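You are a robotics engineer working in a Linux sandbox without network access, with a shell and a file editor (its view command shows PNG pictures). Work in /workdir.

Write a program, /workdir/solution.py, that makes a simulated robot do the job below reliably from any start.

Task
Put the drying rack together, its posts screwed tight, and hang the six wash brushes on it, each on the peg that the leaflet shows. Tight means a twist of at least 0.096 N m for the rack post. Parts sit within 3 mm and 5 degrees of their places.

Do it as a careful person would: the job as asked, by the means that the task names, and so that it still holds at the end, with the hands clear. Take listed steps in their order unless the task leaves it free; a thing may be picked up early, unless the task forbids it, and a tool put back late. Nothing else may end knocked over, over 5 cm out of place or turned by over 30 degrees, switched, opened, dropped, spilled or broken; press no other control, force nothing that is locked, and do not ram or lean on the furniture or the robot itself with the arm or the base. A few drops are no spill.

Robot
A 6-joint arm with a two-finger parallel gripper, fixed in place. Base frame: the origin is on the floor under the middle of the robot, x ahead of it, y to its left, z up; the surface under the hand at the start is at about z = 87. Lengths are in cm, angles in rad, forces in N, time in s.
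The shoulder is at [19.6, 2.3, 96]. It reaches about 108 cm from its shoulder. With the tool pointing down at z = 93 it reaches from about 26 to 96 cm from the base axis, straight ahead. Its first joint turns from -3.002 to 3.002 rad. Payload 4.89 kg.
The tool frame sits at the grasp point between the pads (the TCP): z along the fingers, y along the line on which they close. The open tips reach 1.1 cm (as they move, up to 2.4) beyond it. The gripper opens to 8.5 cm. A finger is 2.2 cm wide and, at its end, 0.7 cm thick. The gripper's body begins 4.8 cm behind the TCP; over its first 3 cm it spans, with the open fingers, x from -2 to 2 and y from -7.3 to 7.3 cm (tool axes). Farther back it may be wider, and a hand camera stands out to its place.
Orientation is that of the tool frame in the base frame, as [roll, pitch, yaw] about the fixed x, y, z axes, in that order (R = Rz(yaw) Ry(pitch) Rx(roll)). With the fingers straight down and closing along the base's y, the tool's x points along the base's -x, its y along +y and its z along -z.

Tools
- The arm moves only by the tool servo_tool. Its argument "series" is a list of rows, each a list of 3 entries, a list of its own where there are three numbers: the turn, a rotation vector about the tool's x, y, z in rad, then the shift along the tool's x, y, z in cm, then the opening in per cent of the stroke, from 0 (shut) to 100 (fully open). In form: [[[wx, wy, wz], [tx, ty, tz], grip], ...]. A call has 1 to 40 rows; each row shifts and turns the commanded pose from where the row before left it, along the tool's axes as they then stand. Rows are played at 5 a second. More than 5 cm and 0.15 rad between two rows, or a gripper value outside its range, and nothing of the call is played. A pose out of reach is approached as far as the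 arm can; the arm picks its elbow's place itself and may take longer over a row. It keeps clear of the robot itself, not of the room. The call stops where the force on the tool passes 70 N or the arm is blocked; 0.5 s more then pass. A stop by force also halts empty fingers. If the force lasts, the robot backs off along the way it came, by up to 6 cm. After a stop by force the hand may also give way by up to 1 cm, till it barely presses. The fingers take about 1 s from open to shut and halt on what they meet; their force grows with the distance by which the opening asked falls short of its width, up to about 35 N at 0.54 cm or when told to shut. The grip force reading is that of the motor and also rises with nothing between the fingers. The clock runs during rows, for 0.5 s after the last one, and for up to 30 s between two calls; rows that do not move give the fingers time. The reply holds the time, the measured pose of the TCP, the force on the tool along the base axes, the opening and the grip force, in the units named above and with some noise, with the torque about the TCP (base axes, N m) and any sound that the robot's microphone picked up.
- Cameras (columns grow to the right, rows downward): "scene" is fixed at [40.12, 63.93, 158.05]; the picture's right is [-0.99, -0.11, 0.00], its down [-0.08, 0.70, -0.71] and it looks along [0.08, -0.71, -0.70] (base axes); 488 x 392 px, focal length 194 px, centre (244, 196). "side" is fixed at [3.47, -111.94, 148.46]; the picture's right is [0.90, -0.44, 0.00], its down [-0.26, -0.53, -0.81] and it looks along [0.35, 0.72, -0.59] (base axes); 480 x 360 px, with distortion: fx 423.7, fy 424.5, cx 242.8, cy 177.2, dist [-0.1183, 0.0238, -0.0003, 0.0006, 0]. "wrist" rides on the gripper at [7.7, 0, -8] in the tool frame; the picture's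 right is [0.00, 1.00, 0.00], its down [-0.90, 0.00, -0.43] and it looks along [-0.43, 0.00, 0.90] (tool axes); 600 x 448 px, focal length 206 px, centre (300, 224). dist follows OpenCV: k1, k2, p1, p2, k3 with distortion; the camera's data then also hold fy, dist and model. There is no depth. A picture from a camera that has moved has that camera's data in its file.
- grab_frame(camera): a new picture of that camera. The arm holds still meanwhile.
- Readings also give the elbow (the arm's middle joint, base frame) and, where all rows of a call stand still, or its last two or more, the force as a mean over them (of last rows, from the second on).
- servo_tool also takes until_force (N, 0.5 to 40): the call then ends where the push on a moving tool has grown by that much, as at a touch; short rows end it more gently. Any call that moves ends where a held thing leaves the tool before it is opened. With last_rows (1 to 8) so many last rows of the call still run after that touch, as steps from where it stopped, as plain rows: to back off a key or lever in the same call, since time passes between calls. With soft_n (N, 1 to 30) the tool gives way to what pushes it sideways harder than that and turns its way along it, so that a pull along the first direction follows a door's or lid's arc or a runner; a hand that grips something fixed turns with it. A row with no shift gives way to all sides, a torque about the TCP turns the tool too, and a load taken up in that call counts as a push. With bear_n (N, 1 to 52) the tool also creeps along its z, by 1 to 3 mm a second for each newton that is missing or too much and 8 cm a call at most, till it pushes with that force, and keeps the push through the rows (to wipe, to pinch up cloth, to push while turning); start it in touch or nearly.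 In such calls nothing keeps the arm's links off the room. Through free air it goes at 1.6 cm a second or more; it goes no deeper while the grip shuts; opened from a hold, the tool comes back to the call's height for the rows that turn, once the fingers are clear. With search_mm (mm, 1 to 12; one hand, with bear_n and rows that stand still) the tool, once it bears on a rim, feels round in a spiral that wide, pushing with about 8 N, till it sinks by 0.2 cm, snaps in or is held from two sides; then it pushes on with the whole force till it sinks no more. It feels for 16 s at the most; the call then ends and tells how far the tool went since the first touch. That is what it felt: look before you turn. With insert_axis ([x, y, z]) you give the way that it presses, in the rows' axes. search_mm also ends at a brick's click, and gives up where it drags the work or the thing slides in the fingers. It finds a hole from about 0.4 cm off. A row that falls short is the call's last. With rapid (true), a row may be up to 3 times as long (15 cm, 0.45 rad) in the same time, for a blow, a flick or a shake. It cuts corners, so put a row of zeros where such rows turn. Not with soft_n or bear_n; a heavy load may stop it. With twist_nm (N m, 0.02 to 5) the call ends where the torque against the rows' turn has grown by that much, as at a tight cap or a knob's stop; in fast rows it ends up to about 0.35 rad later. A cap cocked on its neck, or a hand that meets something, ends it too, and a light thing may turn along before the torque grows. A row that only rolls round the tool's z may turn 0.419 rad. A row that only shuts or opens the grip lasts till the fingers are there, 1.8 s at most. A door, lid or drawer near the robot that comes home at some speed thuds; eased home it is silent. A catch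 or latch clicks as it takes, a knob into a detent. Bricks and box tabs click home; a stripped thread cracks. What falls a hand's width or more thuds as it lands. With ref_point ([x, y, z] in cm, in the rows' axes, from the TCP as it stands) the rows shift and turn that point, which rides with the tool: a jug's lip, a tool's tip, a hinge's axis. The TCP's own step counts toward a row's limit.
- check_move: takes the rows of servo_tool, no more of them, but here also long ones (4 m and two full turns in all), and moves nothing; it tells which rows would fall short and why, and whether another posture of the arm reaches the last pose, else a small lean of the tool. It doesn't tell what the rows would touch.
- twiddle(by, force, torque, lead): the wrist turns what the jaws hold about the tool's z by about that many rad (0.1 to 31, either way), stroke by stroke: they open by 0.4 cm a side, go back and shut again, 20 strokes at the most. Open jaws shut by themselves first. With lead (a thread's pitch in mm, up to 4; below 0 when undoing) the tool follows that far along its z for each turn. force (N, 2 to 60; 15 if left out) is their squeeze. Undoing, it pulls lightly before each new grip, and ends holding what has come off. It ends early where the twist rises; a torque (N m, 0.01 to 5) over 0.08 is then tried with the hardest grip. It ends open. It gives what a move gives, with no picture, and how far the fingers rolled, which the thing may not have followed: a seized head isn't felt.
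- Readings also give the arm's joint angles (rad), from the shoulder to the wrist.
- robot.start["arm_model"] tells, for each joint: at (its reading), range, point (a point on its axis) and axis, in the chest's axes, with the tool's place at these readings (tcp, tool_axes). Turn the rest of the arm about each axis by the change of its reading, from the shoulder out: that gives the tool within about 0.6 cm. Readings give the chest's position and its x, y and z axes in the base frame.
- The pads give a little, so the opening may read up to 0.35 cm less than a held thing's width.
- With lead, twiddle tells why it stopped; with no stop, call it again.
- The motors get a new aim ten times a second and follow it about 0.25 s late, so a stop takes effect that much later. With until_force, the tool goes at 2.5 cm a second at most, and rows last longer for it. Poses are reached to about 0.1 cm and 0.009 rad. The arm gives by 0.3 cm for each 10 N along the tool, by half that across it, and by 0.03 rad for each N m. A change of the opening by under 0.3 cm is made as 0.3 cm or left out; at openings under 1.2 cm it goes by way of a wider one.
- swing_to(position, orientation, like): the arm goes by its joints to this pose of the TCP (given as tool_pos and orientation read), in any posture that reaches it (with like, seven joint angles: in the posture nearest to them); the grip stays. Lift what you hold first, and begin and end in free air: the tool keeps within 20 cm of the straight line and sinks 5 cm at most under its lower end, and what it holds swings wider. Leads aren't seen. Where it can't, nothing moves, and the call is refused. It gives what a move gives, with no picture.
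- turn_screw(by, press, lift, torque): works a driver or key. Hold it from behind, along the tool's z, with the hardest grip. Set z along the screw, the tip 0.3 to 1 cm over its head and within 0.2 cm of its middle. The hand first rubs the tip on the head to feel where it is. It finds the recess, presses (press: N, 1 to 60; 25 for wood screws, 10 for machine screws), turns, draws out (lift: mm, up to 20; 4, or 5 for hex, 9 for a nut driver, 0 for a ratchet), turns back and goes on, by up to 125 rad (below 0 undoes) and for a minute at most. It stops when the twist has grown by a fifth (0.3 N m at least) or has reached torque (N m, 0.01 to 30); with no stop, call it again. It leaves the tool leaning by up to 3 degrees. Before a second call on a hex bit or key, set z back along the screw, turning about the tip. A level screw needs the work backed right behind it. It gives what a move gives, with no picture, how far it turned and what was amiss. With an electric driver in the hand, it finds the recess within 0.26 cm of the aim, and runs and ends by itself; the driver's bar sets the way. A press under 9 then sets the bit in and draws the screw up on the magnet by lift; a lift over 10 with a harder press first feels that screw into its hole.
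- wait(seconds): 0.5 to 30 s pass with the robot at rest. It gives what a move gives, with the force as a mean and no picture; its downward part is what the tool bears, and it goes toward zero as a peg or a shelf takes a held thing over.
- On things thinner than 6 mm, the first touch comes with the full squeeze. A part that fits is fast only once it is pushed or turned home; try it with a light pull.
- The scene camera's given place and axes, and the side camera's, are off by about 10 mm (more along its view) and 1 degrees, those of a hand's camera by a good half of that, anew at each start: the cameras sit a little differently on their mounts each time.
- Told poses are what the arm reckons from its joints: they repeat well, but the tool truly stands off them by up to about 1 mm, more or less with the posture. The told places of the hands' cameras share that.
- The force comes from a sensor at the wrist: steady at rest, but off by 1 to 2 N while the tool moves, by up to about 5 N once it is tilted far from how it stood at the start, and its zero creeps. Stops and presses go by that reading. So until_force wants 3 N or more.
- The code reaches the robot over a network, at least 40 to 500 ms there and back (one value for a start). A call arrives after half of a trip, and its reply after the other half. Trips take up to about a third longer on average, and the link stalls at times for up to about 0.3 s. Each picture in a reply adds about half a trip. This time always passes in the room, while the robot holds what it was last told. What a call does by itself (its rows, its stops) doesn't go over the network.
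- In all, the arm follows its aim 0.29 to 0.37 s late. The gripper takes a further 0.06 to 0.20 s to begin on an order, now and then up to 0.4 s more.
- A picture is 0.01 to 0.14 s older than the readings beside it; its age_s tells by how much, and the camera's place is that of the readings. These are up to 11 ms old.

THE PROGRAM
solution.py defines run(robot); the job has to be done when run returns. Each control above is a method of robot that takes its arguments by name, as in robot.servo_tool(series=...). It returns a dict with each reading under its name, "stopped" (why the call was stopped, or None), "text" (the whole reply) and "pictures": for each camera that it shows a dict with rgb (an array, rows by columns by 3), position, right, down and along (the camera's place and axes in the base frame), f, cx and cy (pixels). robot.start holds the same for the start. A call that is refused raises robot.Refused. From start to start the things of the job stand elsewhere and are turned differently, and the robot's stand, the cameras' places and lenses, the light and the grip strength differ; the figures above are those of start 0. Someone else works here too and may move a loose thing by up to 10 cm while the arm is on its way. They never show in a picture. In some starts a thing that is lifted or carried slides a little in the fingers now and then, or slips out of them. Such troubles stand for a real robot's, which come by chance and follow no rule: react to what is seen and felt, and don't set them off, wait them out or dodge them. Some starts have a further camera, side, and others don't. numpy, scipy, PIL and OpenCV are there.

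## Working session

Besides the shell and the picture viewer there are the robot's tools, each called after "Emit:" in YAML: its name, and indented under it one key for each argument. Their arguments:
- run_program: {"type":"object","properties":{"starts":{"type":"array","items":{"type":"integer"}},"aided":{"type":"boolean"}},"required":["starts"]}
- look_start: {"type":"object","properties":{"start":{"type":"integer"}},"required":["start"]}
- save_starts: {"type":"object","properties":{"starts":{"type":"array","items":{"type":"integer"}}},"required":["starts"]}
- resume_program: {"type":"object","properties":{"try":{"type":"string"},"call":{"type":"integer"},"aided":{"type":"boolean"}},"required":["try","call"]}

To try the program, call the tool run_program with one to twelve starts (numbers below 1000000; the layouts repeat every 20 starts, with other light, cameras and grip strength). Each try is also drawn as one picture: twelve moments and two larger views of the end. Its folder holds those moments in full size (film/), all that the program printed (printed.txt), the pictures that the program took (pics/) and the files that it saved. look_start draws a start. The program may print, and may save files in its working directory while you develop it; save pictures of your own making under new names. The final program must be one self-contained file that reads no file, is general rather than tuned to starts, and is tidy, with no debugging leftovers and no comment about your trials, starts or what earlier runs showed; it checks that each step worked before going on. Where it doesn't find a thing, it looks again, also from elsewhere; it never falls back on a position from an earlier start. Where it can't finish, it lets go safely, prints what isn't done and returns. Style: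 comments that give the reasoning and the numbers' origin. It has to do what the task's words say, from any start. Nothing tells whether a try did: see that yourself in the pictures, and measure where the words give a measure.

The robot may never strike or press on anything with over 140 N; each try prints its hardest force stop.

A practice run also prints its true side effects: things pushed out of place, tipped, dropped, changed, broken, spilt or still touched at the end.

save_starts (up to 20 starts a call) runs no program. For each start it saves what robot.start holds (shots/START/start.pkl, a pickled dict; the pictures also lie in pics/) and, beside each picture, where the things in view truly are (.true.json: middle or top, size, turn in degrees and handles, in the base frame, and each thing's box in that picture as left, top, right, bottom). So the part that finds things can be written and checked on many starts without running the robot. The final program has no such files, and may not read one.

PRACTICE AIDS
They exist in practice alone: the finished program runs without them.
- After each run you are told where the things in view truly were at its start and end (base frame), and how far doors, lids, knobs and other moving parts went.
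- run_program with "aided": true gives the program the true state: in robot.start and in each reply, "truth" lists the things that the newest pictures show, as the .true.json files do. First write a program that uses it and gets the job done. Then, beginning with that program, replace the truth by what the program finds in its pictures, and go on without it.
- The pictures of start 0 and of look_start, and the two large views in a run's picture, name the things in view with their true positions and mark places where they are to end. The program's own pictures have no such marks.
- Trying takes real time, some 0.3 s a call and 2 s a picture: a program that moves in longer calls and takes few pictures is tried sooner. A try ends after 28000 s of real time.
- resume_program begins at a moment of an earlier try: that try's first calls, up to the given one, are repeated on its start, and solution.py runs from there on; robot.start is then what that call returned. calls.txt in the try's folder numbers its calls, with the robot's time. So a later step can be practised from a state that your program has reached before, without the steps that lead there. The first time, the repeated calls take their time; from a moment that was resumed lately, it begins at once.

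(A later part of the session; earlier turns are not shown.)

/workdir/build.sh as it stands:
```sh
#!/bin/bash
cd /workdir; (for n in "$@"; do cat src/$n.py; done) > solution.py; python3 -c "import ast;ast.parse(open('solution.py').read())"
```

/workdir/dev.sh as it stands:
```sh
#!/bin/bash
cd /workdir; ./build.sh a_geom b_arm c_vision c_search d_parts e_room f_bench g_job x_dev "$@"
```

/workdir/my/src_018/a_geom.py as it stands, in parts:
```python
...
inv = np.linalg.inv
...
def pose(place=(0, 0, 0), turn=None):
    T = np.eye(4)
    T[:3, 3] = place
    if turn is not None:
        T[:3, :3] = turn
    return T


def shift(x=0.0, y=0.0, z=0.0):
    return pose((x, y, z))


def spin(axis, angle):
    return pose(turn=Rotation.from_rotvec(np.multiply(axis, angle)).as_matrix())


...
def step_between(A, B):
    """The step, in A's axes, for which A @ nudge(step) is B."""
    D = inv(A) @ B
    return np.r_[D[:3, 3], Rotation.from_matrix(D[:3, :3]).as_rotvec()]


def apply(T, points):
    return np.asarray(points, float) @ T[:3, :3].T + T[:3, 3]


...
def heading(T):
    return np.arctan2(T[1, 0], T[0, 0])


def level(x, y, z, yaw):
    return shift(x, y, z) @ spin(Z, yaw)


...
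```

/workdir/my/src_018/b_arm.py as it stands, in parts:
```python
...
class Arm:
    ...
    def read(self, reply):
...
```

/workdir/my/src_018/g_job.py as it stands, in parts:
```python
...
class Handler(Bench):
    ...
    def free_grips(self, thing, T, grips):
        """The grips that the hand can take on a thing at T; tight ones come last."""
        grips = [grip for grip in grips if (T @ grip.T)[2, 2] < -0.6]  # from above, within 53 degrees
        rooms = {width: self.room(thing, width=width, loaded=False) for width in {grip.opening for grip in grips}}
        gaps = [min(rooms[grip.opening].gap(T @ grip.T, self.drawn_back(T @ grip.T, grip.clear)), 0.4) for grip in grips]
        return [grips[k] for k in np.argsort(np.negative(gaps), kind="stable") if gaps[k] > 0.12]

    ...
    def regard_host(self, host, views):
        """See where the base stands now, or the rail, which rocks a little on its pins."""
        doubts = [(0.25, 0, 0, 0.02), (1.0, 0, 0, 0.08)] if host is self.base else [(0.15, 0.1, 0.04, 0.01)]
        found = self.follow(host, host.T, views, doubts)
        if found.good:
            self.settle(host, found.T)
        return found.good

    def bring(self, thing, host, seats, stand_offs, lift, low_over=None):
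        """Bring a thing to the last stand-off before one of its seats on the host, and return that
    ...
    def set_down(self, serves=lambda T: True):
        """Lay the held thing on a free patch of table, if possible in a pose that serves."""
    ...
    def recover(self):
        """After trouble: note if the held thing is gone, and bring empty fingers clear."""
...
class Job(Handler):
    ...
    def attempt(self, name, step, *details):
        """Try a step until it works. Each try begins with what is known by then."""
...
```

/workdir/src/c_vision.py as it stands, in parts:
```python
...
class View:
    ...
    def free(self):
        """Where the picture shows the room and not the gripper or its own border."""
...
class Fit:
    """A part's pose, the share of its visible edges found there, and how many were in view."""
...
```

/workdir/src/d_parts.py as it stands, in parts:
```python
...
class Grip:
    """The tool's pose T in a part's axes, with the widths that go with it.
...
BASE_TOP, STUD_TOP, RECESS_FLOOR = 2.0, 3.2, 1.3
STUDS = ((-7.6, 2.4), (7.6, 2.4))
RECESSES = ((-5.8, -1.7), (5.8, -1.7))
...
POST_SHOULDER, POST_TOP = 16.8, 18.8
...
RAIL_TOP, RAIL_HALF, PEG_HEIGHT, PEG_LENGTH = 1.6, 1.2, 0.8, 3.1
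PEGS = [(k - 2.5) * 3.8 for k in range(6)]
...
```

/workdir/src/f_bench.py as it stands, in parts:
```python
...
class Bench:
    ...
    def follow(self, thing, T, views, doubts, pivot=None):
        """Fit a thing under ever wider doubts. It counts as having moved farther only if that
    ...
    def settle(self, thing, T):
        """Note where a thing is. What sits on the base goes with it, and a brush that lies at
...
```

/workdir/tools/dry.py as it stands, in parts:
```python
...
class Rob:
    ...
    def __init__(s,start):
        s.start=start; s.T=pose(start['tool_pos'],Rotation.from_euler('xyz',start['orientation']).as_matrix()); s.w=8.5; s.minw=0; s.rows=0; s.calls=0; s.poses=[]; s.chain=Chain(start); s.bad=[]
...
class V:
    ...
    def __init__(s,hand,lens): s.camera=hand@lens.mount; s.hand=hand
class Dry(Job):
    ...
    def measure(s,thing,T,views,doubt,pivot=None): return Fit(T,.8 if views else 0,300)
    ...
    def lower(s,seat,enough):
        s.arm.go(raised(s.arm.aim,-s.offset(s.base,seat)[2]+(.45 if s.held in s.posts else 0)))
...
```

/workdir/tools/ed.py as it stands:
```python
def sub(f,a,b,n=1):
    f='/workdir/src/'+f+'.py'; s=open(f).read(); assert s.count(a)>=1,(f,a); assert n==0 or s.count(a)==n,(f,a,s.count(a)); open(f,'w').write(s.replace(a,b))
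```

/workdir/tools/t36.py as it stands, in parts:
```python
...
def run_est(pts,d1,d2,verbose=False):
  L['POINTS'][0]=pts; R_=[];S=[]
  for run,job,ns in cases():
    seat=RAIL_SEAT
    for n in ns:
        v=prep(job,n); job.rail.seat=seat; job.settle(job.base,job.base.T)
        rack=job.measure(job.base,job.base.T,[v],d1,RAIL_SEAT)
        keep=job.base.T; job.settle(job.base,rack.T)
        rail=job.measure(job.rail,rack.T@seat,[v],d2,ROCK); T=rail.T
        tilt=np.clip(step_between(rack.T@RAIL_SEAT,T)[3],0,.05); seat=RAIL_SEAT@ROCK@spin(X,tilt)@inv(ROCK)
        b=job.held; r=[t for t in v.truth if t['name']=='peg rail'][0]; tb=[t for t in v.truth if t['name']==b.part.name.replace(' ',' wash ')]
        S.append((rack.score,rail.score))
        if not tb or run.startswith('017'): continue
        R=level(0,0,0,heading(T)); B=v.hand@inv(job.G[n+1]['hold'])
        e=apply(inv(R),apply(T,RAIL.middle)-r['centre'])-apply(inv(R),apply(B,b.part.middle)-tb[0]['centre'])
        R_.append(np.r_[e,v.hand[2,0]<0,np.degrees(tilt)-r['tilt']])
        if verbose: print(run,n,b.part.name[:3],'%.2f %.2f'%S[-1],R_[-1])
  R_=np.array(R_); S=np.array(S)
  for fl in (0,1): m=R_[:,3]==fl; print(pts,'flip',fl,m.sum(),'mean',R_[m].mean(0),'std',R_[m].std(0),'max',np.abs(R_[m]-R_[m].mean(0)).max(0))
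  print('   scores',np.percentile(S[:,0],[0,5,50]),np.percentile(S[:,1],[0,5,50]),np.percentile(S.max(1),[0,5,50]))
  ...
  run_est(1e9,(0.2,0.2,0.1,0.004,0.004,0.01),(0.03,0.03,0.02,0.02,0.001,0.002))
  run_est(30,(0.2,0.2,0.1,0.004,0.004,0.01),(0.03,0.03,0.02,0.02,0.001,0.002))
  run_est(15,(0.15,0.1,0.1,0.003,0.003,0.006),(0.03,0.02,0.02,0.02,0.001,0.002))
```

View /workdir/my/s.png

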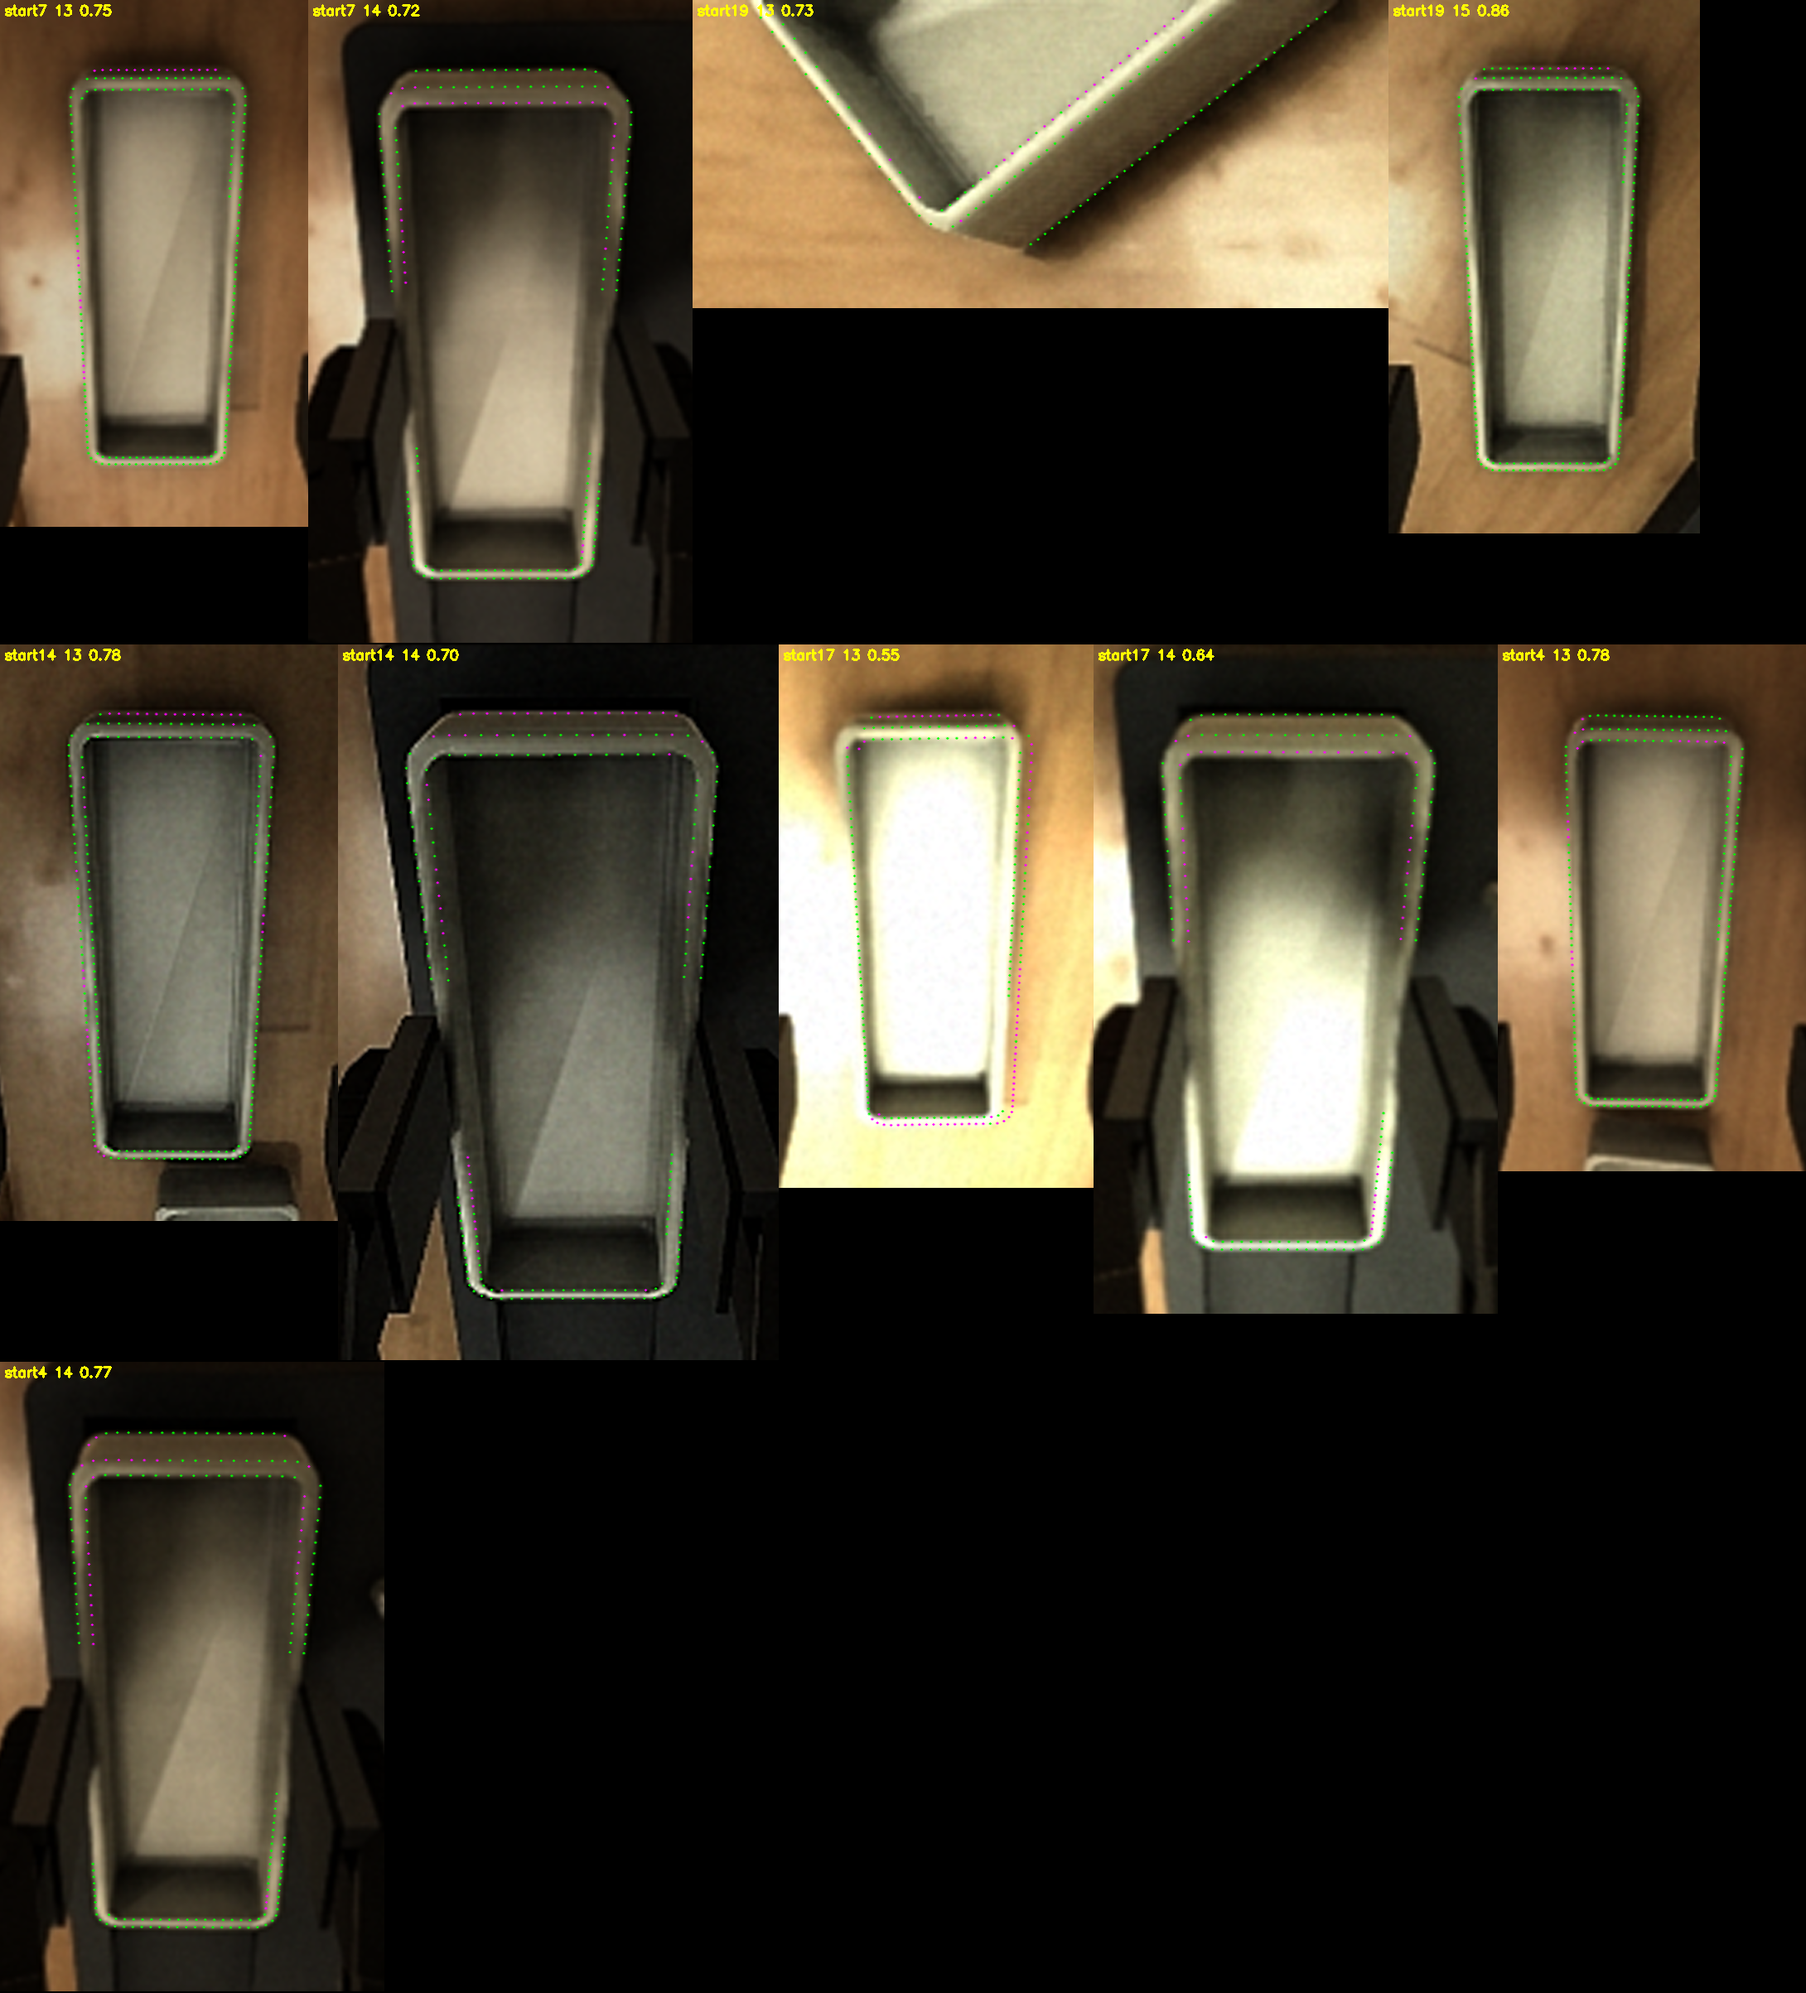

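```bash
cd /workdir/tools && python3 - <<'E'
from ed import sub
sub('c_vision','''    def __init__(self, T, support=0.0, count=0):
        self.T, self.support, self.count = T, support, count
''','''    def __init__(self, T, support=0.0, count=0, hits=0.0):
        self.T, self.support, self.count, self.hits = T, support, count, hits
''')
sub('c_vision','return Fit(T, (hit.mean() + worst) / 2, len(hit))','return Fit(T, (hit.mean() + worst) / 2, len(hit), hit.sum())')
sub('c_vision','"""A part\'s pose, the share of its visible edges found there, and how many were in view."""','"""A part\'s pose, the share of its edges that is found there, and how many points were in view and found."""')
sub('f_bench','''            if best is None or found.score > best.score + 0.08:
''','''            if best is None or (found.score > best.score + 0.08 and found.hits > best.hits + 6):
''')
sub('f_bench','''fits clearly better: the fits of a thing that stood still differ by up to 0.07."""''','''fits clearly better: the fits of a thing that stood still differ by up to 0.07, or a few points."""''')
sub('f_bench','''        self.tight = False  # of a post: the twist was felt
''','''        self.tight = False  # of a post: the twist was felt
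        self.tried = []  # the grips that it has been taken by
''')
sub('g_job','''        name, free = thing.part.name, self.free_grips(thing, thing.T, grips or thing.part.grips)
''','''        name, free = thing.part.name, self.free_grips(thing, thing.T, grips or thing.part.grips)
        free.sort(key=thing.tried.count)
''')
sub('g_job','''        thing.lost, thing.tight = True, False  # until it is in the hand: a failed grip may shift it
''','''        thing.tried.append(grip)
        thing.lost, thing.tight = True, False  # until it is in the hand: a failed grip may shift it
''')
sub('g_job','''    def regard_host(self, host, views):
        """See where the base stands now, or the rail, which rocks a little on its pins."""
        doubts = [(0.25, 0, 0, 0.02), (1.0, 0, 0, 0.08)] if host is self.base else [(0.15, 0.1, 0.04, 0.01)]
        found = self.follow(host, host.T, views, doubts)
        if found.good:
            self.settle(host, found.T)
        return found.good
''','''    def regard_host(self, host, views):
        """See where the base or the rail is now. True if it is seen."""
        base, rail = self.base, self.rail
        if host is base:
            found = self.follow(base, base.T, views, [(far, 0, 0, 0.08 * far) for far in (0.08, 0.3, 1.0)])
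            if found.good:
                self.settle(base, found.T)
            return found.good
        # The whole rack tells where its rail is, even if the fingers hide that. The rail itself
        # tells how far the brushes have tipped it over the front of the posts' shoulders.
        rack, edge = self.measure(base, base.T, views, (0.2, 0.2, 0.1, 0.004, 0.004, 0.01), RAIL_SEAT), shift(y=-0.9)
        found = self.measure(rail, rack.T @ rail.seat, views, (0.03, 0.03, 0.02, 0.02, 0.001, 0.002), edge)
        if rack.good or found.good:
            tipped = np.clip(step_between(rack.T @ RAIL_SEAT, found.T)[3], 0, 0.05)
            rail.T, rail.seat = found.T, RAIL_SEAT @ edge @ spin(X, tipped) @ inv(edge)
        return rack.good or found.good
''')
sub('g_job','for radius in (0.0, 0.14, 0.28):','for radius in (0.0, 0.2, 0.35):  # friction takes 0.1 cm off each')
sub('g_job','self.lower(self.bring(dish, self.base, seats, [(0, 0, 1.6)], 2.0), 0.3)',
 '# Over its recess the dish hides that recess\'s ends, so the first look is from in front of it.\n        self.lower(self.bring(dish, self.base, seats, [(0, -4.5, 2.0), (0, 0, 1.6)], 2.0), 0.3)')
sub('g_job','''# Seats in the base's axes.
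DISH_SEATS = [shift(x, y, RECESS_FLOOR) for x, y in RECESSES]
POST_SEATS = [shift(x, y, BASE_TOP) for x, y in STUDS]
RAIL_SEAT = shift(0, STUDS[0][1], BASE_TOP + POST_SHOULDER)
# Seats in the rail's axes: eye up, flat side to the front, and half way along the peg, as in the
# leaflet. The brushes' weight tips the rail, which swings them back a little: hence the 0.07 cm.
BRUSH_SEATS = [pose((x, -RAIL_HALF - PEG_LENGTH / 2 - 0.07, PEG_HEIGHT), np.c_[Z, -X, -Y]) for x in PEGS]
''','')
sub('g_job','''EYE_PLAY = 0.3  # cm by which a brush's eye hangs below the middle of its peg

''','')
sub('d_parts','''(-1.15, -0.11, 0.16))]
''','''(-1.15, -0.11, 0.16))]

# Seats in the base's axes.
DISH_SEATS = [shift(x, y, RECESS_FLOOR) for x, y in RECESSES]
POST_SEATS = [shift(x, y, BASE_TOP) for x, y in STUDS]
RAIL_SEAT = shift(0, STUDS[0][1], BASE_TOP + POST_SHOULDER)
# Seats in the rail's axes: eye up, flat side to the front, and half way along the peg, as in the
# leaflet. The brushes' weight tips the rail, which swings them back a little: hence the 0.05 cm.
BRUSH_SEATS = [pose((x, -RAIL_HALF - PEG_LENGTH / 2 - 0.05, PEG_HEIGHT), np.c_[Z, -X, -Y]) for x in PEGS]
EYE_PLAY = 0.3  # cm by which a brush's eye hangs below the middle of its peg
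''')
sub('d_parts','Grip((x, 0, 0.9), 3.96, 5.4','Grip((x, 0, 0.9), 4.0, 5.4')
sub('g_job','''                if count:
                    self.recover()
''','''                if count:
                    self.recover()
                if count % 4 == 3 and self.held not in (None, self.base):
                    self.set_down()  # to take it afresh, in another way
''')
sub('f_bench','''        loose = 0.0 if thing is self.base else 1.0  # the base always lies flat on the table
''','''        loose = 0.1 if thing is self.base else 1.0  # the base always lies flat on the table
''')
sub('f_bench','''        middle = pose(apply(found.T, thing.part.middle))
        for rest in [np.eye(4), *thing.part.rests]:
            up = found.T[:3, :3] @ rest[2, :3]
            if up[2] > 0.97 and thing is not self.base:
''','''        if thing is self.base:
            return Fit(level(*found.T[:2, 3], self.table, heading(found.T)))
        middle = pose(apply(found.T, thing.part.middle))
        for rest in [np.eye(4), *thing.part.rests]:
            up = found.T[:3, :3] @ rest[2, :3]
            if up[2] > 0.97:
''')
E
cd /workdir && ./dev.sh && cd tools && python3 - <<'E'
import re
s=open('t34.py').read().replace("L['POINTS'][0]=pts; ",""); open('t34.py','w').write(s)
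s=open('t36.py').read().replace("L['POINTS'][0]=pts; ",""); s=s[:s.index('  run_est(30')]; open('t36.py','w').write(s)
E
python3 t36.py; timeout 500 python3 dry.py 2>&1 | tail -30
```

```text
1000000000.0 flip 0 56 mean [-0.009 -0.067  0.022  0.     0.091] std [0.064 0.048 0.057 0.    0.358] max [0.227 0.126 0.109 0.    1.277]
1000000000.0 flip 1 13 mean [-0.044 -0.035 -0.025  1.     0.095] std [0.047 0.037 0.03  0.    0.488] max [0.091 0.073 0.058 0.    0.894]
   scores [0.512 0.572 0.705] [0.577 0.605 0.681] [0.601 0.62  0.723]
0 rows 1147 cpu 3 short -1.7 cal8 post:g1 rail:g1 bad  near
1 rows 1237 cpu 5 short -9.4 cal8 dish:g1 post:g2 gree:g21 bad  near
2 rows 1302 cpu 7 short -0.8 cal8 base->[-3. -8.] 0.00 gree:g21 bad  near
3 rows 1239 cpu 7 short -0.7 cal8 dish:g1 base->[-5.  -3.5] -0.00 post:g1 rail:g1 red :g21 gree:g21 whit:g21 blac:g21 bad  near
4 rows 1224 cpu 3 short -4.2 cal8 post:g1 bad  near
5 rows 1383 cpu 7 short -1.9 cal8 base->[ 0.  -0.5] 0.00 post:g1 gree:g21 whit:g21 bad  near
6 rows 1170 cpu 3 short 0.4 cal8 bad  near
7 rows 1425 cpu 8 short -0.6 cal8 dish:g1 base->[-3.  -4.5] -0.00 post:g1 gree:g2 gree:g4 bad  near 
   green brush: the green brush has to be taken another way x1
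8 rows 1248 cpu 3 short -6.7 cal8 post:g2 rail:g1 bad  near
9 rows 1194 cpu 3 short -8.5 cal8 post:g1 yell:g21 blue:g21 blac:g21 bad  near
10 rows 1216 cpu 2 short 0.1 cal8 post:g1 yell:g21 blue:g21 bad  near
11 rows 1336 cpu 7 short -1.4 cal8 base->[-0.  -0.5] 0.00 post:g1 yell:g21 bad  near
12 rows 1201 cpu 3 short -3.0 cal8 post:g5 red :g1 yell:g21 bad  near ['lid 1.7 red brush']
13 rows 1246 cpu 3 short -9.9 cal8 post:g1 bad  near
14 rows 1257 cpu 6 short -0.7 cal8 base->[-2.  -1.5] 0.00 post:g1 red :g21 yell:g21 blue:g21 blac:g21 bad  near
15 rows 1198 cpu 3 short -1.5 cal8 dish:g1 rail:g1 bad  near
16 rows 1581 cpu 13 short -0.8 cal8 base->[-2.  -2.5] -0.10 dish:g9 dish:g16 base->[ -9.  -10.5] -0.00 post:g1 rail:g16 yell:g18 gree:g18 blue:g18 bad  near
17 rows 1170 cpu 2 short -7.5 cal8 yell:g21 bad  near
18 rows 1199 cpu 3 short -3.4 cal8 dish:g6 post:g1 rail:g1 bad  near
19 rows 1451 cpu 7 short -2.7 cal8 base->[-0.  -0.5] -0.00 post:g1 bad  near
```

```bash
cd /workdir && cat > src/y8.py <<'E'

def _only():
    def assemble(self):
        for step in [("turn the base", self.turn_base), ("right post", self.put_post, 1), ("left post", self.put_post, 0), ("rail", self.put_rail)]:
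            if not self.attempt(*step):
                self.attempt("let go", self.empty_hand); return
    def work(self):
        if self.attempt("find the desk", self.find_desk) and self.attempt("survey", self.survey):
            assemble(self)
    Job.work = work
_only()
E
./dev.sh y8
```

```text
(no output)
```

Emit:
run_program:
  starts: [0,4,5,20,24,25]
  aided: true

```text
start 0: the program ran to its end; ended at 521 s after 153 calls; force stops 0; side effects: none; picture: runs/019_start0/film.png
truly, at the start (base frame, cm): drying rack base middle [46.4, -61.9, 88.6], turned -89.0 degrees; drip dish middle [36.7, -56.6, 87.8], turned -89.0 degrees; drip dish middle [36.4, -69.5, 87.8], turned -88.0 degrees; peg rail middle [27.7, -60.9, 87.8], turned -86.0 degrees; red wash brush middle [30.3, -35.8, 88.5], turned -87.0 degrees; yellow wash brush middle [29.9, -23.5, 88.5], turned -87.0 degrees; green wash brush middle [31.1, -44.0, 88.5], turned -87.0 degrees; blue wash brush middle [30.5, -27.6, 88.5], turned -87.0 degrees; white wash brush middle [31.3, -39.8, 88.5], turned -87.0 degrees; black wash brush middle [31.1, -31.6, 88.5], turned -87.0 degrees; rack post middle [47.8, -29.8, 97.6], turned -86.0 degrees; rack post middle [48.2, -36.2, 97.6], turned -86.0 degrees; brush rest middle [31.4, -33.7, 87.6], turned -87.0 degrees; post holder middle [48.0, -33.0, 88.1], turned -86.0 degrees; lid middle [62.0, -29.0, 103.7], turned -180.0 degrees
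truly, at the end (base frame, cm): drying rack base middle [46.4, -61.8, 88.6], turned -89.0 degrees; drip dish middle [36.7, -56.6, 87.8], turned -89.0 degrees; drip dish middle [36.4, -69.5, 87.8], turned -88.0 degrees; peg rail middle [47.3, -61.8, 106.6], turned -90.0 degrees; red wash brush middle [30.3, -35.8, 88.5], turned -87.0 degrees; yellow wash brush middle [29.9, -23.5, 88.5], turned -87.0 degrees; green wash brush middle [31.1, -44.0, 88.5], turned -87.0 degrees; blue wash brush middle [30.5, -27.6, 88.5], turned -87.0 degrees; white wash brush middle [31.3, -39.8, 88.5], turned -87.0 degrees; black wash brush middle [31.1, -31.6, 88.5], turned -87.0 degrees; rack post middle [48.8, -54.2, 98.4], turned 96.0 degrees; rack post middle [49.0, -69.4, 98.4], turned -46.0 degrees; drying rack leaflet middle [64.0, -57.5, 100.3], turned -90.0 degrees; dropper middle [40.0, -83.0, 87.7], turned -160.0 degrees; lid middle [62.0, -29.0, 103.7], turned -180.0 degrees; post holder middle [48.0, -33.0, 88.1], turned -86.0 degrees
truly, parts that move: art cupboard drawer slides from 0 (shut) to 445 (open) mm: 0 at the start, 0 to 0 on the way, 0 at the end
t [-0.026 -0.02   2.813]
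      offset [-0.026 -0.02   2.813]
    #150 servo t517 18 {'until_force': 9.0} [48.86, -61.84, 108.55] F [0.8, -0.6, 8.1] w 2.41  
      offset [0.014 0.06  0.073]
    #151 servo t519 2  [48.86, -61.84, 108.55] F [0.5, -0.2, 0.2] w 4.0  
    #152 servo t521 7  [48.78, -61.78, 113.04] F [0.1, -0.7, -0.4] w 4.0  
    #153 view 45
      fit base v[45] s0.23 l0.23 n596 step [ 0.016  0.015  0.    -0.    -0.     0.002] mid [ 46.428 -61.803  88.64 ]
      fit base v[45] s0.23 l0.23 n596 step [ 0.02   0.021  0.    -0.     0.     0.002] mid [ 46.433 -61.806  88.64 ]
      fit base v[45] s0.24 l0.23 n596 step [ 0.022  0.021  0.    -0.     0.     0.002] mid [ 46.434 -61.808  88.64 ]
      fit rail v[45] s0.56 l0.69 n393 step [ 0.027  0.075  0.    -0.    -0.    -0.003] mid [ 47.338 -61.799 106.64 ]
............................................................................................................................................................................................................................................................................................................................................................................................................................................................................................................................................................................................................................................................................................................................................................................................................................................................................................................................................................................................................................................................................................................................................................................................................................................................................................................................................................................................................................................................................................................................................................
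#38 right post: it slipped out of the fingers
#69 right post: it slipped out of the fingers
#92 right post: the post stands on its stud, and has to be taken from above
cpu 47

start 4: the program ran to its end; ended at 406 s after 92 calls; force stops 0; side effects: none; picture: runs/019_start4/film.png
truly, at the start (base frame, cm): drying rack base middle [47.4, -58.2, 88.6], turned -85.0 degrees; drip dish middle [37.1, -51.6, 87.8], turned -91.0 degrees; drip dish middle [36.5, -64.7, 87.8], turned -98.0 degrees; peg rail middle [26.8, -62.0, 87.8], turned -97.0 degrees; red wash brush middle [33.2, -29.7, 88.5], turned -80.0 degrees; yellow wash brush middle [31.3, -17.6, 88.5], turned -80.0 degrees; green wash brush middle [34.9, -37.7, 88.5], turned -80.0 degrees; blue wash brush middle [32.4, -21.5, 88.5], turned -80.0 degrees; white wash brush middle [34.6, -33.6, 88.5], turned -80.0 degrees; black wash brush middle [33.5, -25.5, 88.5], turned -80.0 degrees; rack post middle [50.1, -23.7, 97.6], turned -106.0 degrees; rack post middle [48.4, -29.9, 97.6], turned -106.0 degrees; lid middle [62.0, -24.0, 103.7], turned -180.0 degrees; brush rest middle [34.0, -27.5, 87.6], turned -80.0 degrees; post holder middle [49.3, -26.8, 88.1], turned -106.0 degrees; glass storage jar middle [62.0, -24.0, 95.2], turned -180.0 degrees
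truly, at the end (base frame, cm): drying rack base middle [47.5, -58.1, 88.6], turned -85.0 degrees; drip dish middle [37.1, -51.6, 87.8], turned -91.0 degrees; drip dish middle [36.5, -64.7, 87.8], turned -98.0 degrees; peg rail middle [48.4, -58.1, 106.6], turned -85.0 degrees; red wash brush middle [33.2, -29.7, 88.5], turned -80.0 degrees; yellow wash brush middle [31.3, -17.6, 88.5], turned -80.0 degrees; green wash brush middle [34.9, -37.7, 88.5], turned -80.0 degrees; blue wash brush middle [32.4, -21.5, 88.5], turned -80.0 degrees; white wash brush middle [34.6, -33.6, 88.5], turned -80.0 degrees; black wash brush middle [33.5, -25.5, 88.5], turned -80.0 degrees; rack post middle [49.2, -50.3, 98.4], turned 81.0 degrees; rack post middle [50.6, -65.5, 98.4], turned 79.0 degrees; drying rack leaflet middle [66.4, -57.1, 100.3], turned -92.0 degrees; dropper middle [40.0, -78.0, 87.7], turned -160.0 degrees; lid middle [62.0, -24.0, 103.7], turned -180.0 degrees; post holder middle [49.3, -26.8, 88.1], turned -106.0 degrees
truly, parts that move: art cupboard drawer slides from 0 (shut) to 445 (open) mm: 0 at the start, 0 to 0 on the way, 0 at the end
8 2  [49.83, -57.88, 111.44] F [-0.2, 0.0, -0.4] w 2.4  
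      offset [-0.016 -0.038  2.75 ]
      offset [-0.016 -0.038  2.75 ]
      offset [-0.016 -0.038  2.75 ]
    #89 servo t402 18 {'until_force': 9.0} [49.9, -57.91, 108.75] F [-0.3, 0.0, 0.3] w 2.4 stopped in row 18: the force on the tool changed by as much as was ask 
      offset [0.018 0.029 0.06 ]
    #90 servo t404 2  [49.9, -57.91, 108.75] F [-0.6, 0.0, 1.1] w 4.0  
    #91 servo t406 7  [49.89, -57.88, 113.65] F [-0.6, 0.4, -0.8] w 4.0  
    #92 view 22
      fit base v[22] s0.41 l0.23 n599 step [-0.013 -0.026 -0.     0.    -0.    -0.   ] mid [ 47.496 -58.13   88.66 ]
      fit base v[22] s0.41 l0.23 n599 step [-0.014 -0.028 -0.     0.    -0.    -0.   ] mid [ 47.494 -58.129  88.66 ]
      fit base v[22] s0.41 l0.22 n599 step [-0.014 -0.025 -0.     0.    -0.    -0.001] mid [ 47.497 -58.129  88.66 ]
      fit rail v[22] s0.58 l0.40 n407 step [ 0.001  0.038  0.     0.     0.    -0.002] mid [ 48.407 -58.059 106.66 ]
..........................................................................................................................................................................................................................................................................................................................................................................................................................................................................................................................................................................................................................................................................................................................................................................................................................................................................................................................................................................................................................................................................................................................................................................................................................................................................................................................................................................................................................................................................................................................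..................................

cpu 31

start 5: the program ran to its end; ended at 242 s after 100 calls; force stops 0; side effects: none; picture: runs/019_start5/film.png
truly, at the start (base frame, cm): drying rack base middle [43.4, -64.3, 88.6], turned 80.0 degrees; drip dish middle [31.4, -56.3, 87.8], turned -100.0 degrees; drip dish middle [31.0, -71.3, 87.8], turned -89.0 degrees; peg rail middle [22.2, -60.9, 87.8], turned 100.0 degrees; red wash brush middle [27.8, -36.9, 88.5], turned -81.0 degrees; yellow wash brush middle [26.1, -24.7, 88.5], turned -81.0 degrees; green wash brush middle [29.4, -45.0, 88.5], turned -81.0 degrees; blue wash brush middle [27.1, -28.7, 88.5], turned -81.0 degrees; white wash brush middle [29.2, -40.8, 88.5], turned -81.0 degrees; black wash brush middle [28.1, -32.7, 88.5], turned -81.0 degrees; rack post middle [42.8, -28.8, 97.6], turned -96.0 degrees; rack post middle [42.2, -35.2, 97.6], turned -96.0 degrees; brush rest middle [28.6, -34.7, 87.6], turned -81.0 degrees
truly, at the end (base frame, cm): drying rack base middle [34.0, -62.5, 89.7], turned -104.0 degrees; drip dish middle [29.3, -55.4, 87.8], turned -99.0 degrees; drip dish middle [27.9, -70.3, 88.4], turned -112.0 degrees; peg rail middle [22.0, -60.8, 87.8], turned 99.0 degrees; red wash brush middle [27.8, -36.9, 88.5], turned -81.0 degrees; yellow wash brush middle [26.1, -24.7, 88.5], turned -81.0 degrees; green wash brush middle [29.4, -45.0, 88.5], turned -81.0 degrees; blue wash brush middle [27.1, -28.7, 88.5], turned -81.0 degrees; white wash brush middle [29.2, -40.8, 88.5], turned -81.0 degrees; black wash brush middle [28.1, -32.7, 88.5], turned -81.0 degrees; rack post middle [42.8, -28.8, 97.6], turned -96.0 degrees; rack post middle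 [42.2, -35.2, 97.6], turned -96.0 degrees; dropper middle [35.0, -83.0, 87.7], turned -160.0 degrees; drying rack leaflet middle [62.3, -61.5, 100.3], turned -90.0 degrees; art cupboard drawer middle [37.7, -55.0, 73.9], slid to 0.0 (shut 0.0, open 44.5); brush rest middle [28.6, -34.7, 87.6], turned -81.0 degrees
truly, parts that move: art cupboard drawer slides from 0 (shut) to 445 (open) mm: 0 at the start, 0 to 0 on the way, 0 at the end
base v[34, 35, 36, 37, 38] s0.43 l0.92 n1611 step [-0.13  -0.046  0.063 -0.036  0.006  0.   ] mid [ 33.9   -62.744  88.688]
      fit base v[37, 38] s0.42 l0.85 n808 step [-0.145 -0.016 -0.012 -0.006 -0.006 -0.002] mid [ 33.929 -62.592  88.677]
    #97 servo t238 15  [33.47, -63.27, 102.74] F [0.1, 0.2, -0.2] w 2.48  
    #98 view 39
    #99 servo t242 15  [33.4, -62.41, 102.78] F [-0.3, 0.1, -1.0] w 2.48  
    #100 view 40
      fit base v[34, 35, 36, 39, 40] s0.43 l0.90 n1598 step [-0.137 -0.058  0.057 -0.046  0.007  0.001] mid [ 33.909 -62.728  88.662]
      fit base v[39, 40] s0.40 l0.82 n815 step [-0.024 -0.018 -0.    -0.005 -0.005 -0.002] mid [ 33.907 -62.694  88.662]
turn the base: the base is nowhere to be seen
== let go #100 cpu 55
.................................................................................................................................................................................................................................................................................................................................................................................................................................................................................................................................................................................................................................................................................................................................................................................................................................................................................................................................................................................................................................................................................................................................................................................................................................................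...........................................................................................................................................................................................................................................................................................................
#40 turn the base: the arm did not get through: it fell 1.9 cm short
#42 turn the base: the arm did not get through: it fell 1.7 cm short
#48 turn the base: the base is not where it was put
#100 turn the base: the base is nowhere to be seen
cpu 55

start 20: the program ran to its end; ended at 405 s after 87 calls; force stops 0; side effects: none; picture: runs/019_start20/film.png
truly, at the start (base frame, cm): drying rack base middle [46.4, -61.9, 88.6], turned -89.0 degrees; drip dish middle [36.7, -56.6, 87.8], turned -89.0 degrees; drip dish middle [36.4, -69.5, 87.8], turned -88.0 degrees; peg rail middle [27.7, -60.9, 87.8], turned -86.0 degrees; red wash brush middle [30.3, -35.8, 88.5], turned -87.0 degrees; yellow wash brush middle [29.9, -23.5, 88.5], turned -87.0 degrees; green wash brush middle [31.1, -44.0, 88.5], turned -87.0 degrees; blue wash brush middle [30.5, -27.6, 88.5], turned -87.0 degrees; white wash brush middle [31.3, -39.8, 88.5], turned -87.0 degrees; black wash brush middle [31.1, -31.6, 88.5], turned -87.0 degrees; rack post middle [47.8, -29.8, 97.6], turned -86.0 degrees; rack post middle [48.2, -36.2, 97.6], turned -86.0 degrees; brush rest middle [31.4, -33.7, 87.6], turned -87.0 degrees; post holder middle [48.0, -33.0, 88.1], turned -86.0 degrees; lid middle [62.0, -29.0, 103.7], turned -180.0 degrees
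truly, at the end (base frame, cm): drying rack base middle [46.5, -61.9, 88.6], turned -89.0 degrees; drip dish middle [36.7, -56.6, 87.8], turned -89.0 degrees; drip dish middle [36.4, -69.5, 87.8], turned -88.0 degrees; peg rail middle [47.4, -61.9, 106.6], turned -89.0 degrees; red wash brush middle [30.3, -35.8, 88.5], turned -87.0 degrees; yellow wash brush middle [29.9, -23.5, 88.5], turned -87.0 degrees; green wash brush middle [31.1, -44.0, 88.5], turned -87.0 degrees; blue wash brush middle [30.5, -27.6, 88.5], turned -87.0 degrees; white wash brush middle [31.3, -39.8, 88.5], turned -87.0 degrees; black wash brush middle [31.1, -31.6, 88.5], turned -87.0 degrees; rack post middle [48.9, -54.3, 98.4], turned 96.0 degrees; rack post middle [49.0, -69.5, 98.4], turned 94.0 degrees; drying rack leaflet middle [64.0, -57.5, 100.3], turned -90.0 degrees; dropper middle [40.0, -83.0, 87.7], turned -160.0 degrees; lid middle [62.0, -29.0, 103.7], turned -180.0 degrees; post holder middle [48.0, -33.0, 88.1], turned -86.0 degrees
truly, parts that move: art cupboard drawer slides from 0 (shut) to 445 (open) mm: 0 at the start, 0 to 0 on the way, 0 at the end
-1.2] w 2.4  
      offset [ 0.066 -0.018  2.852]
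    #83 servo t396 2  [48.97, -61.98, 111.27] F [-0.1, 0.7, -1.0] w 2.4  
      offset [-0.033  0.043  2.742]
    #84 servo t400 18 {'until_force': 9.0} [48.95, -61.99, 108.56] F [0.3, 0.3, 0.5] w 2.4 stopped in row 18: the force on the tool changed by as much as was ask 
      offset [-0.016  0.045  0.032]
    #85 servo t402 2  [48.95, -61.99, 108.56] F [0.2, 0.0, -0.2] w 3.99  
    #86 servo t404 7  [48.96, -61.98, 113.56] F [0.2, 0.3, -0.2] w 3.99  
    #87 view 22
      fit base v[22] s0.28 l0.25 n599 step [ 0.008  0.009  0.    -0.     0.     0.   ] mid [ 46.526 -61.943  88.639]
      fit base v[22] s0.28 l0.25 n599 step [ 0.019  0.012  0.    -0.     0.     0.   ] mid [ 46.529 -61.954  88.639]
      fit base v[22] s0.28 l0.25 n599 step [ 0.01   0.012  0.    -0.     0.     0.   ] mid [ 46.529 -61.945  88.639]
      fit rail v[22] s0.70 l0.75 n408 step [-0.02   0.07   0.     0.    -0.     0.001] mid [ 47.436 -61.907 106.639]
...................................................................................................................................................................................................................................................................................................................................................................................................................................................................................................................................................................................................................................................................................................................................................................................................................................................................................................................................................................................................................................................................................................................................................................................................................................................................................................................................................................................................................................................................................................................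.........................................

cpu 31

start 24: the program ran to its end; ended at 836 s after 253 calls; force stops 0; side effects: none; picture: runs/019_start24/film.png
truly, at the start (base frame, cm): drying rack base middle [47.4, -58.2, 88.6], turned -85.0 degrees; drip dish middle [37.1, -51.6, 87.8], turned -91.0 degrees; drip dish middle [36.5, -64.7, 87.8], turned -98.0 degrees; peg rail middle [26.8, -62.0, 87.8], turned -97.0 degrees; red wash brush middle [33.2, -29.7, 88.5], turned -80.0 degrees; yellow wash brush middle [31.3, -17.6, 88.5], turned -80.0 degrees; green wash brush middle [34.9, -37.7, 88.5], turned -80.0 degrees; blue wash brush middle [32.4, -21.5, 88.5], turned -80.0 degrees; white wash brush middle [34.6, -33.6, 88.5], turned -80.0 degrees; black wash brush middle [33.5, -25.5, 88.5], turned -80.0 degrees; rack post middle [50.1, -23.7, 97.6], turned -106.0 degrees; rack post middle [48.4, -29.9, 97.6], turned -106.0 degrees
truly, at the end (base frame, cm): drying rack base middle [47.4, -58.2, 88.6], turned -85.0 degrees; drip dish middle [37.1, -51.6, 87.8], turned -91.0 degrees; drip dish middle [36.5, -64.7, 87.8], turned -98.0 degrees; peg rail middle [48.3, -58.1, 106.6], turned -85.0 degrees; red wash brush middle [33.2, -29.7, 88.5], turned -80.0 degrees; yellow wash brush middle [31.3, -17.6, 88.5], turned -80.0 degrees; green wash brush middle [34.9, -37.7, 88.5], turned -80.0 degrees; blue wash brush middle [32.4, -21.5, 88.5], turned -80.0 degrees; white wash brush middle [34.6, -33.6, 88.5], turned -80.0 degrees; black wash brush middle [33.5, -25.5, 88.5], turned -80.0 degrees; rack post middle [49.2, -50.4, 98.4], turned 80.0 degrees; rack post middle [50.5, -65.5, 98.4], turned 79.0 degrees; drying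 rack leaflet middle [66.4, -57.1, 100.3], turned -92.0 degrees; dropper middle [40.0, -78.0, 87.7], turned -160.0 degrees; lid middle [62.0, -24.0, 103.7], turned -180.0 degrees; post holder middle [49.3, -26.8, 88.1], turned -106.0 degrees
truly, parts that move: art cupboard drawer slides from 0 (shut) to 445 (open) mm: 0 at the start, 0 to 0 on the way, 0 at the end

    #252 servo t836 6  [49.56, -55.96, 113.36] F [-1.1, -1.0, -1.9] w 3.99  
    #253 view 88
      fit base v[88] s0.30 l0.21 n578 step [-0.049  0.039  0.    -0.    -0.    -0.004] mid [ 47.459 -58.019  88.559]
      fit base v[88] s0.33 l0.21 n578 step [-0.061  0.08   0.     0.    -0.    -0.009] mid [ 47.499 -58.003  88.559]
      fit base v[88] s0.33 l0.21 n578 step [-0.058  0.094  0.     0.    -0.    -0.01 ] mid [ 47.512 -58.005  88.559]
      fit rail v[88] s0.54 l0.55 n404 step [ 0.017  0.06   0.     0.    -0.    -0.003] mid [ 48.332 -58.006 106.559]
........................................................................................................................................................................................................................................................................................................................................................................................................................................................................................................................................................................................................................................................................................................................................................................................................................................................................................................................................................................................................................................................................................................................................................................................................................................................................................................................................................................................................................................................................................................................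....................................
#60 right post: the post stopped 1.2 cm over its seat
#70 right post: the post stopped 1.2 cm over its seat
#107 rail: the rail is not where it was
#117 rail: the rail is not where it was
#162 rail: the base is not where it was
#183 rail: the base is not where it was
#195 rail: the base is not where it was
#207 rail: the base is not where it was
#213 rail: the base is not where it was
#227 rail: the rail is not where it was
cpu 136

start 25: the program crashed; ended at 10 s after 9 calls; force stops 0; side effects: none; picture: runs/019_start25/film.png
truly, at the start (base frame, cm): drying rack base middle [43.4, -64.3, 88.6], turned 80.0 degrees; drip dish middle [31.3, -56.3, 87.8], turned -100.0 degrees; drip dish middle [31.0, -71.4, 87.8], turned -89.0 degrees; peg rail middle [22.2, -60.9, 87.8], turned 100.0 degrees; red wash brush middle [27.7, -36.9, 88.5], turned -81.0 degrees; yellow wash brush middle [26.1, -24.7, 88.5], turned -81.0 degrees; green wash brush middle [29.4, -45.0, 88.5], turned -81.0 degrees; blue wash brush middle [27.1, -28.7, 88.5], turned -81.0 degrees; white wash brush middle [29.1, -40.9, 88.5], turned -81.0 degrees; black wash brush middle [28.1, -32.7, 88.5], turned -81.0 degrees; rack post middle [42.8, -28.8, 97.6], turned -96.0 degrees; rack post middle [42.2, -35.2, 97.6], turned -96.0 degrees
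truly, at the end (base frame, cm): drying rack base middle [43.4, -64.3, 88.6], turned 80.0 degrees; drip dish middle [31.3, -56.3, 87.8], turned -100.0 degrees; drip dish middle [31.0, -71.4, 87.8], turned -89.0 degrees; peg rail middle [22.2, -60.9, 87.8], turned 100.0 degrees; red wash brush middle [27.7, -36.9, 88.5], turned -81.0 degrees; yellow wash brush middle [26.1, -24.7, 88.5], turned -81.0 degrees; green wash brush middle [29.4, -45.0, 88.5], turned -81.0 degrees; blue wash brush middle [27.1, -28.7, 88.5], turned -81.0 degrees; white wash brush middle [29.1, -40.9, 88.5], turned -81.0 degrees; black wash brush middle [28.1, -32.7, 88.5], turned -81.0 degrees; rack post middle [42.8, -28.8, 97.6], turned -96.0 degrees; rack post middle [42.2, -35.2, 97.6], turned -96.0 degrees
...........................................................................................................................................................................................................................................................................................................................................................................................................................................................................................................................................................................................................................................................................................................................................................................................................................................................................................................................................................................................................................................................................................................................................................................................................................................................................................................................................................................................................................................................................................................................................
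#0 find the desk: the rack's base is nowhere to be seen
cpu 1
Traceback (most recent call last):
  File "solution.py", line 1884, in run
    try: plain(Spy(robot))
         ~~~~~^^^^^^^^^^^^
  File "solution.py", line 1823, in run
    Job(robot).work()
    ~~~~~~~~~~~~~~~^^
  File "solution.py", line 1895, in work
    if self.attempt("find the desk", self.find_desk) and self.attempt("survey", self.survey):
       ~~~~~~~~~~~~^^^^^^^^^^^^^^^^^^^^^^^^^^^^^^^^^
  File "solution.py", line 1877, in attempt2
    if name.startswith('find'): print('   mount', step_between(self.lens.told, self.lens.mount), 'desk', self.desk[:3, 3], np.degrees(heading(self.desk)))
                                                               ^^^^^^^^^^^^^^
AttributeError: 'NoneType' object has no attribute 'told'
```

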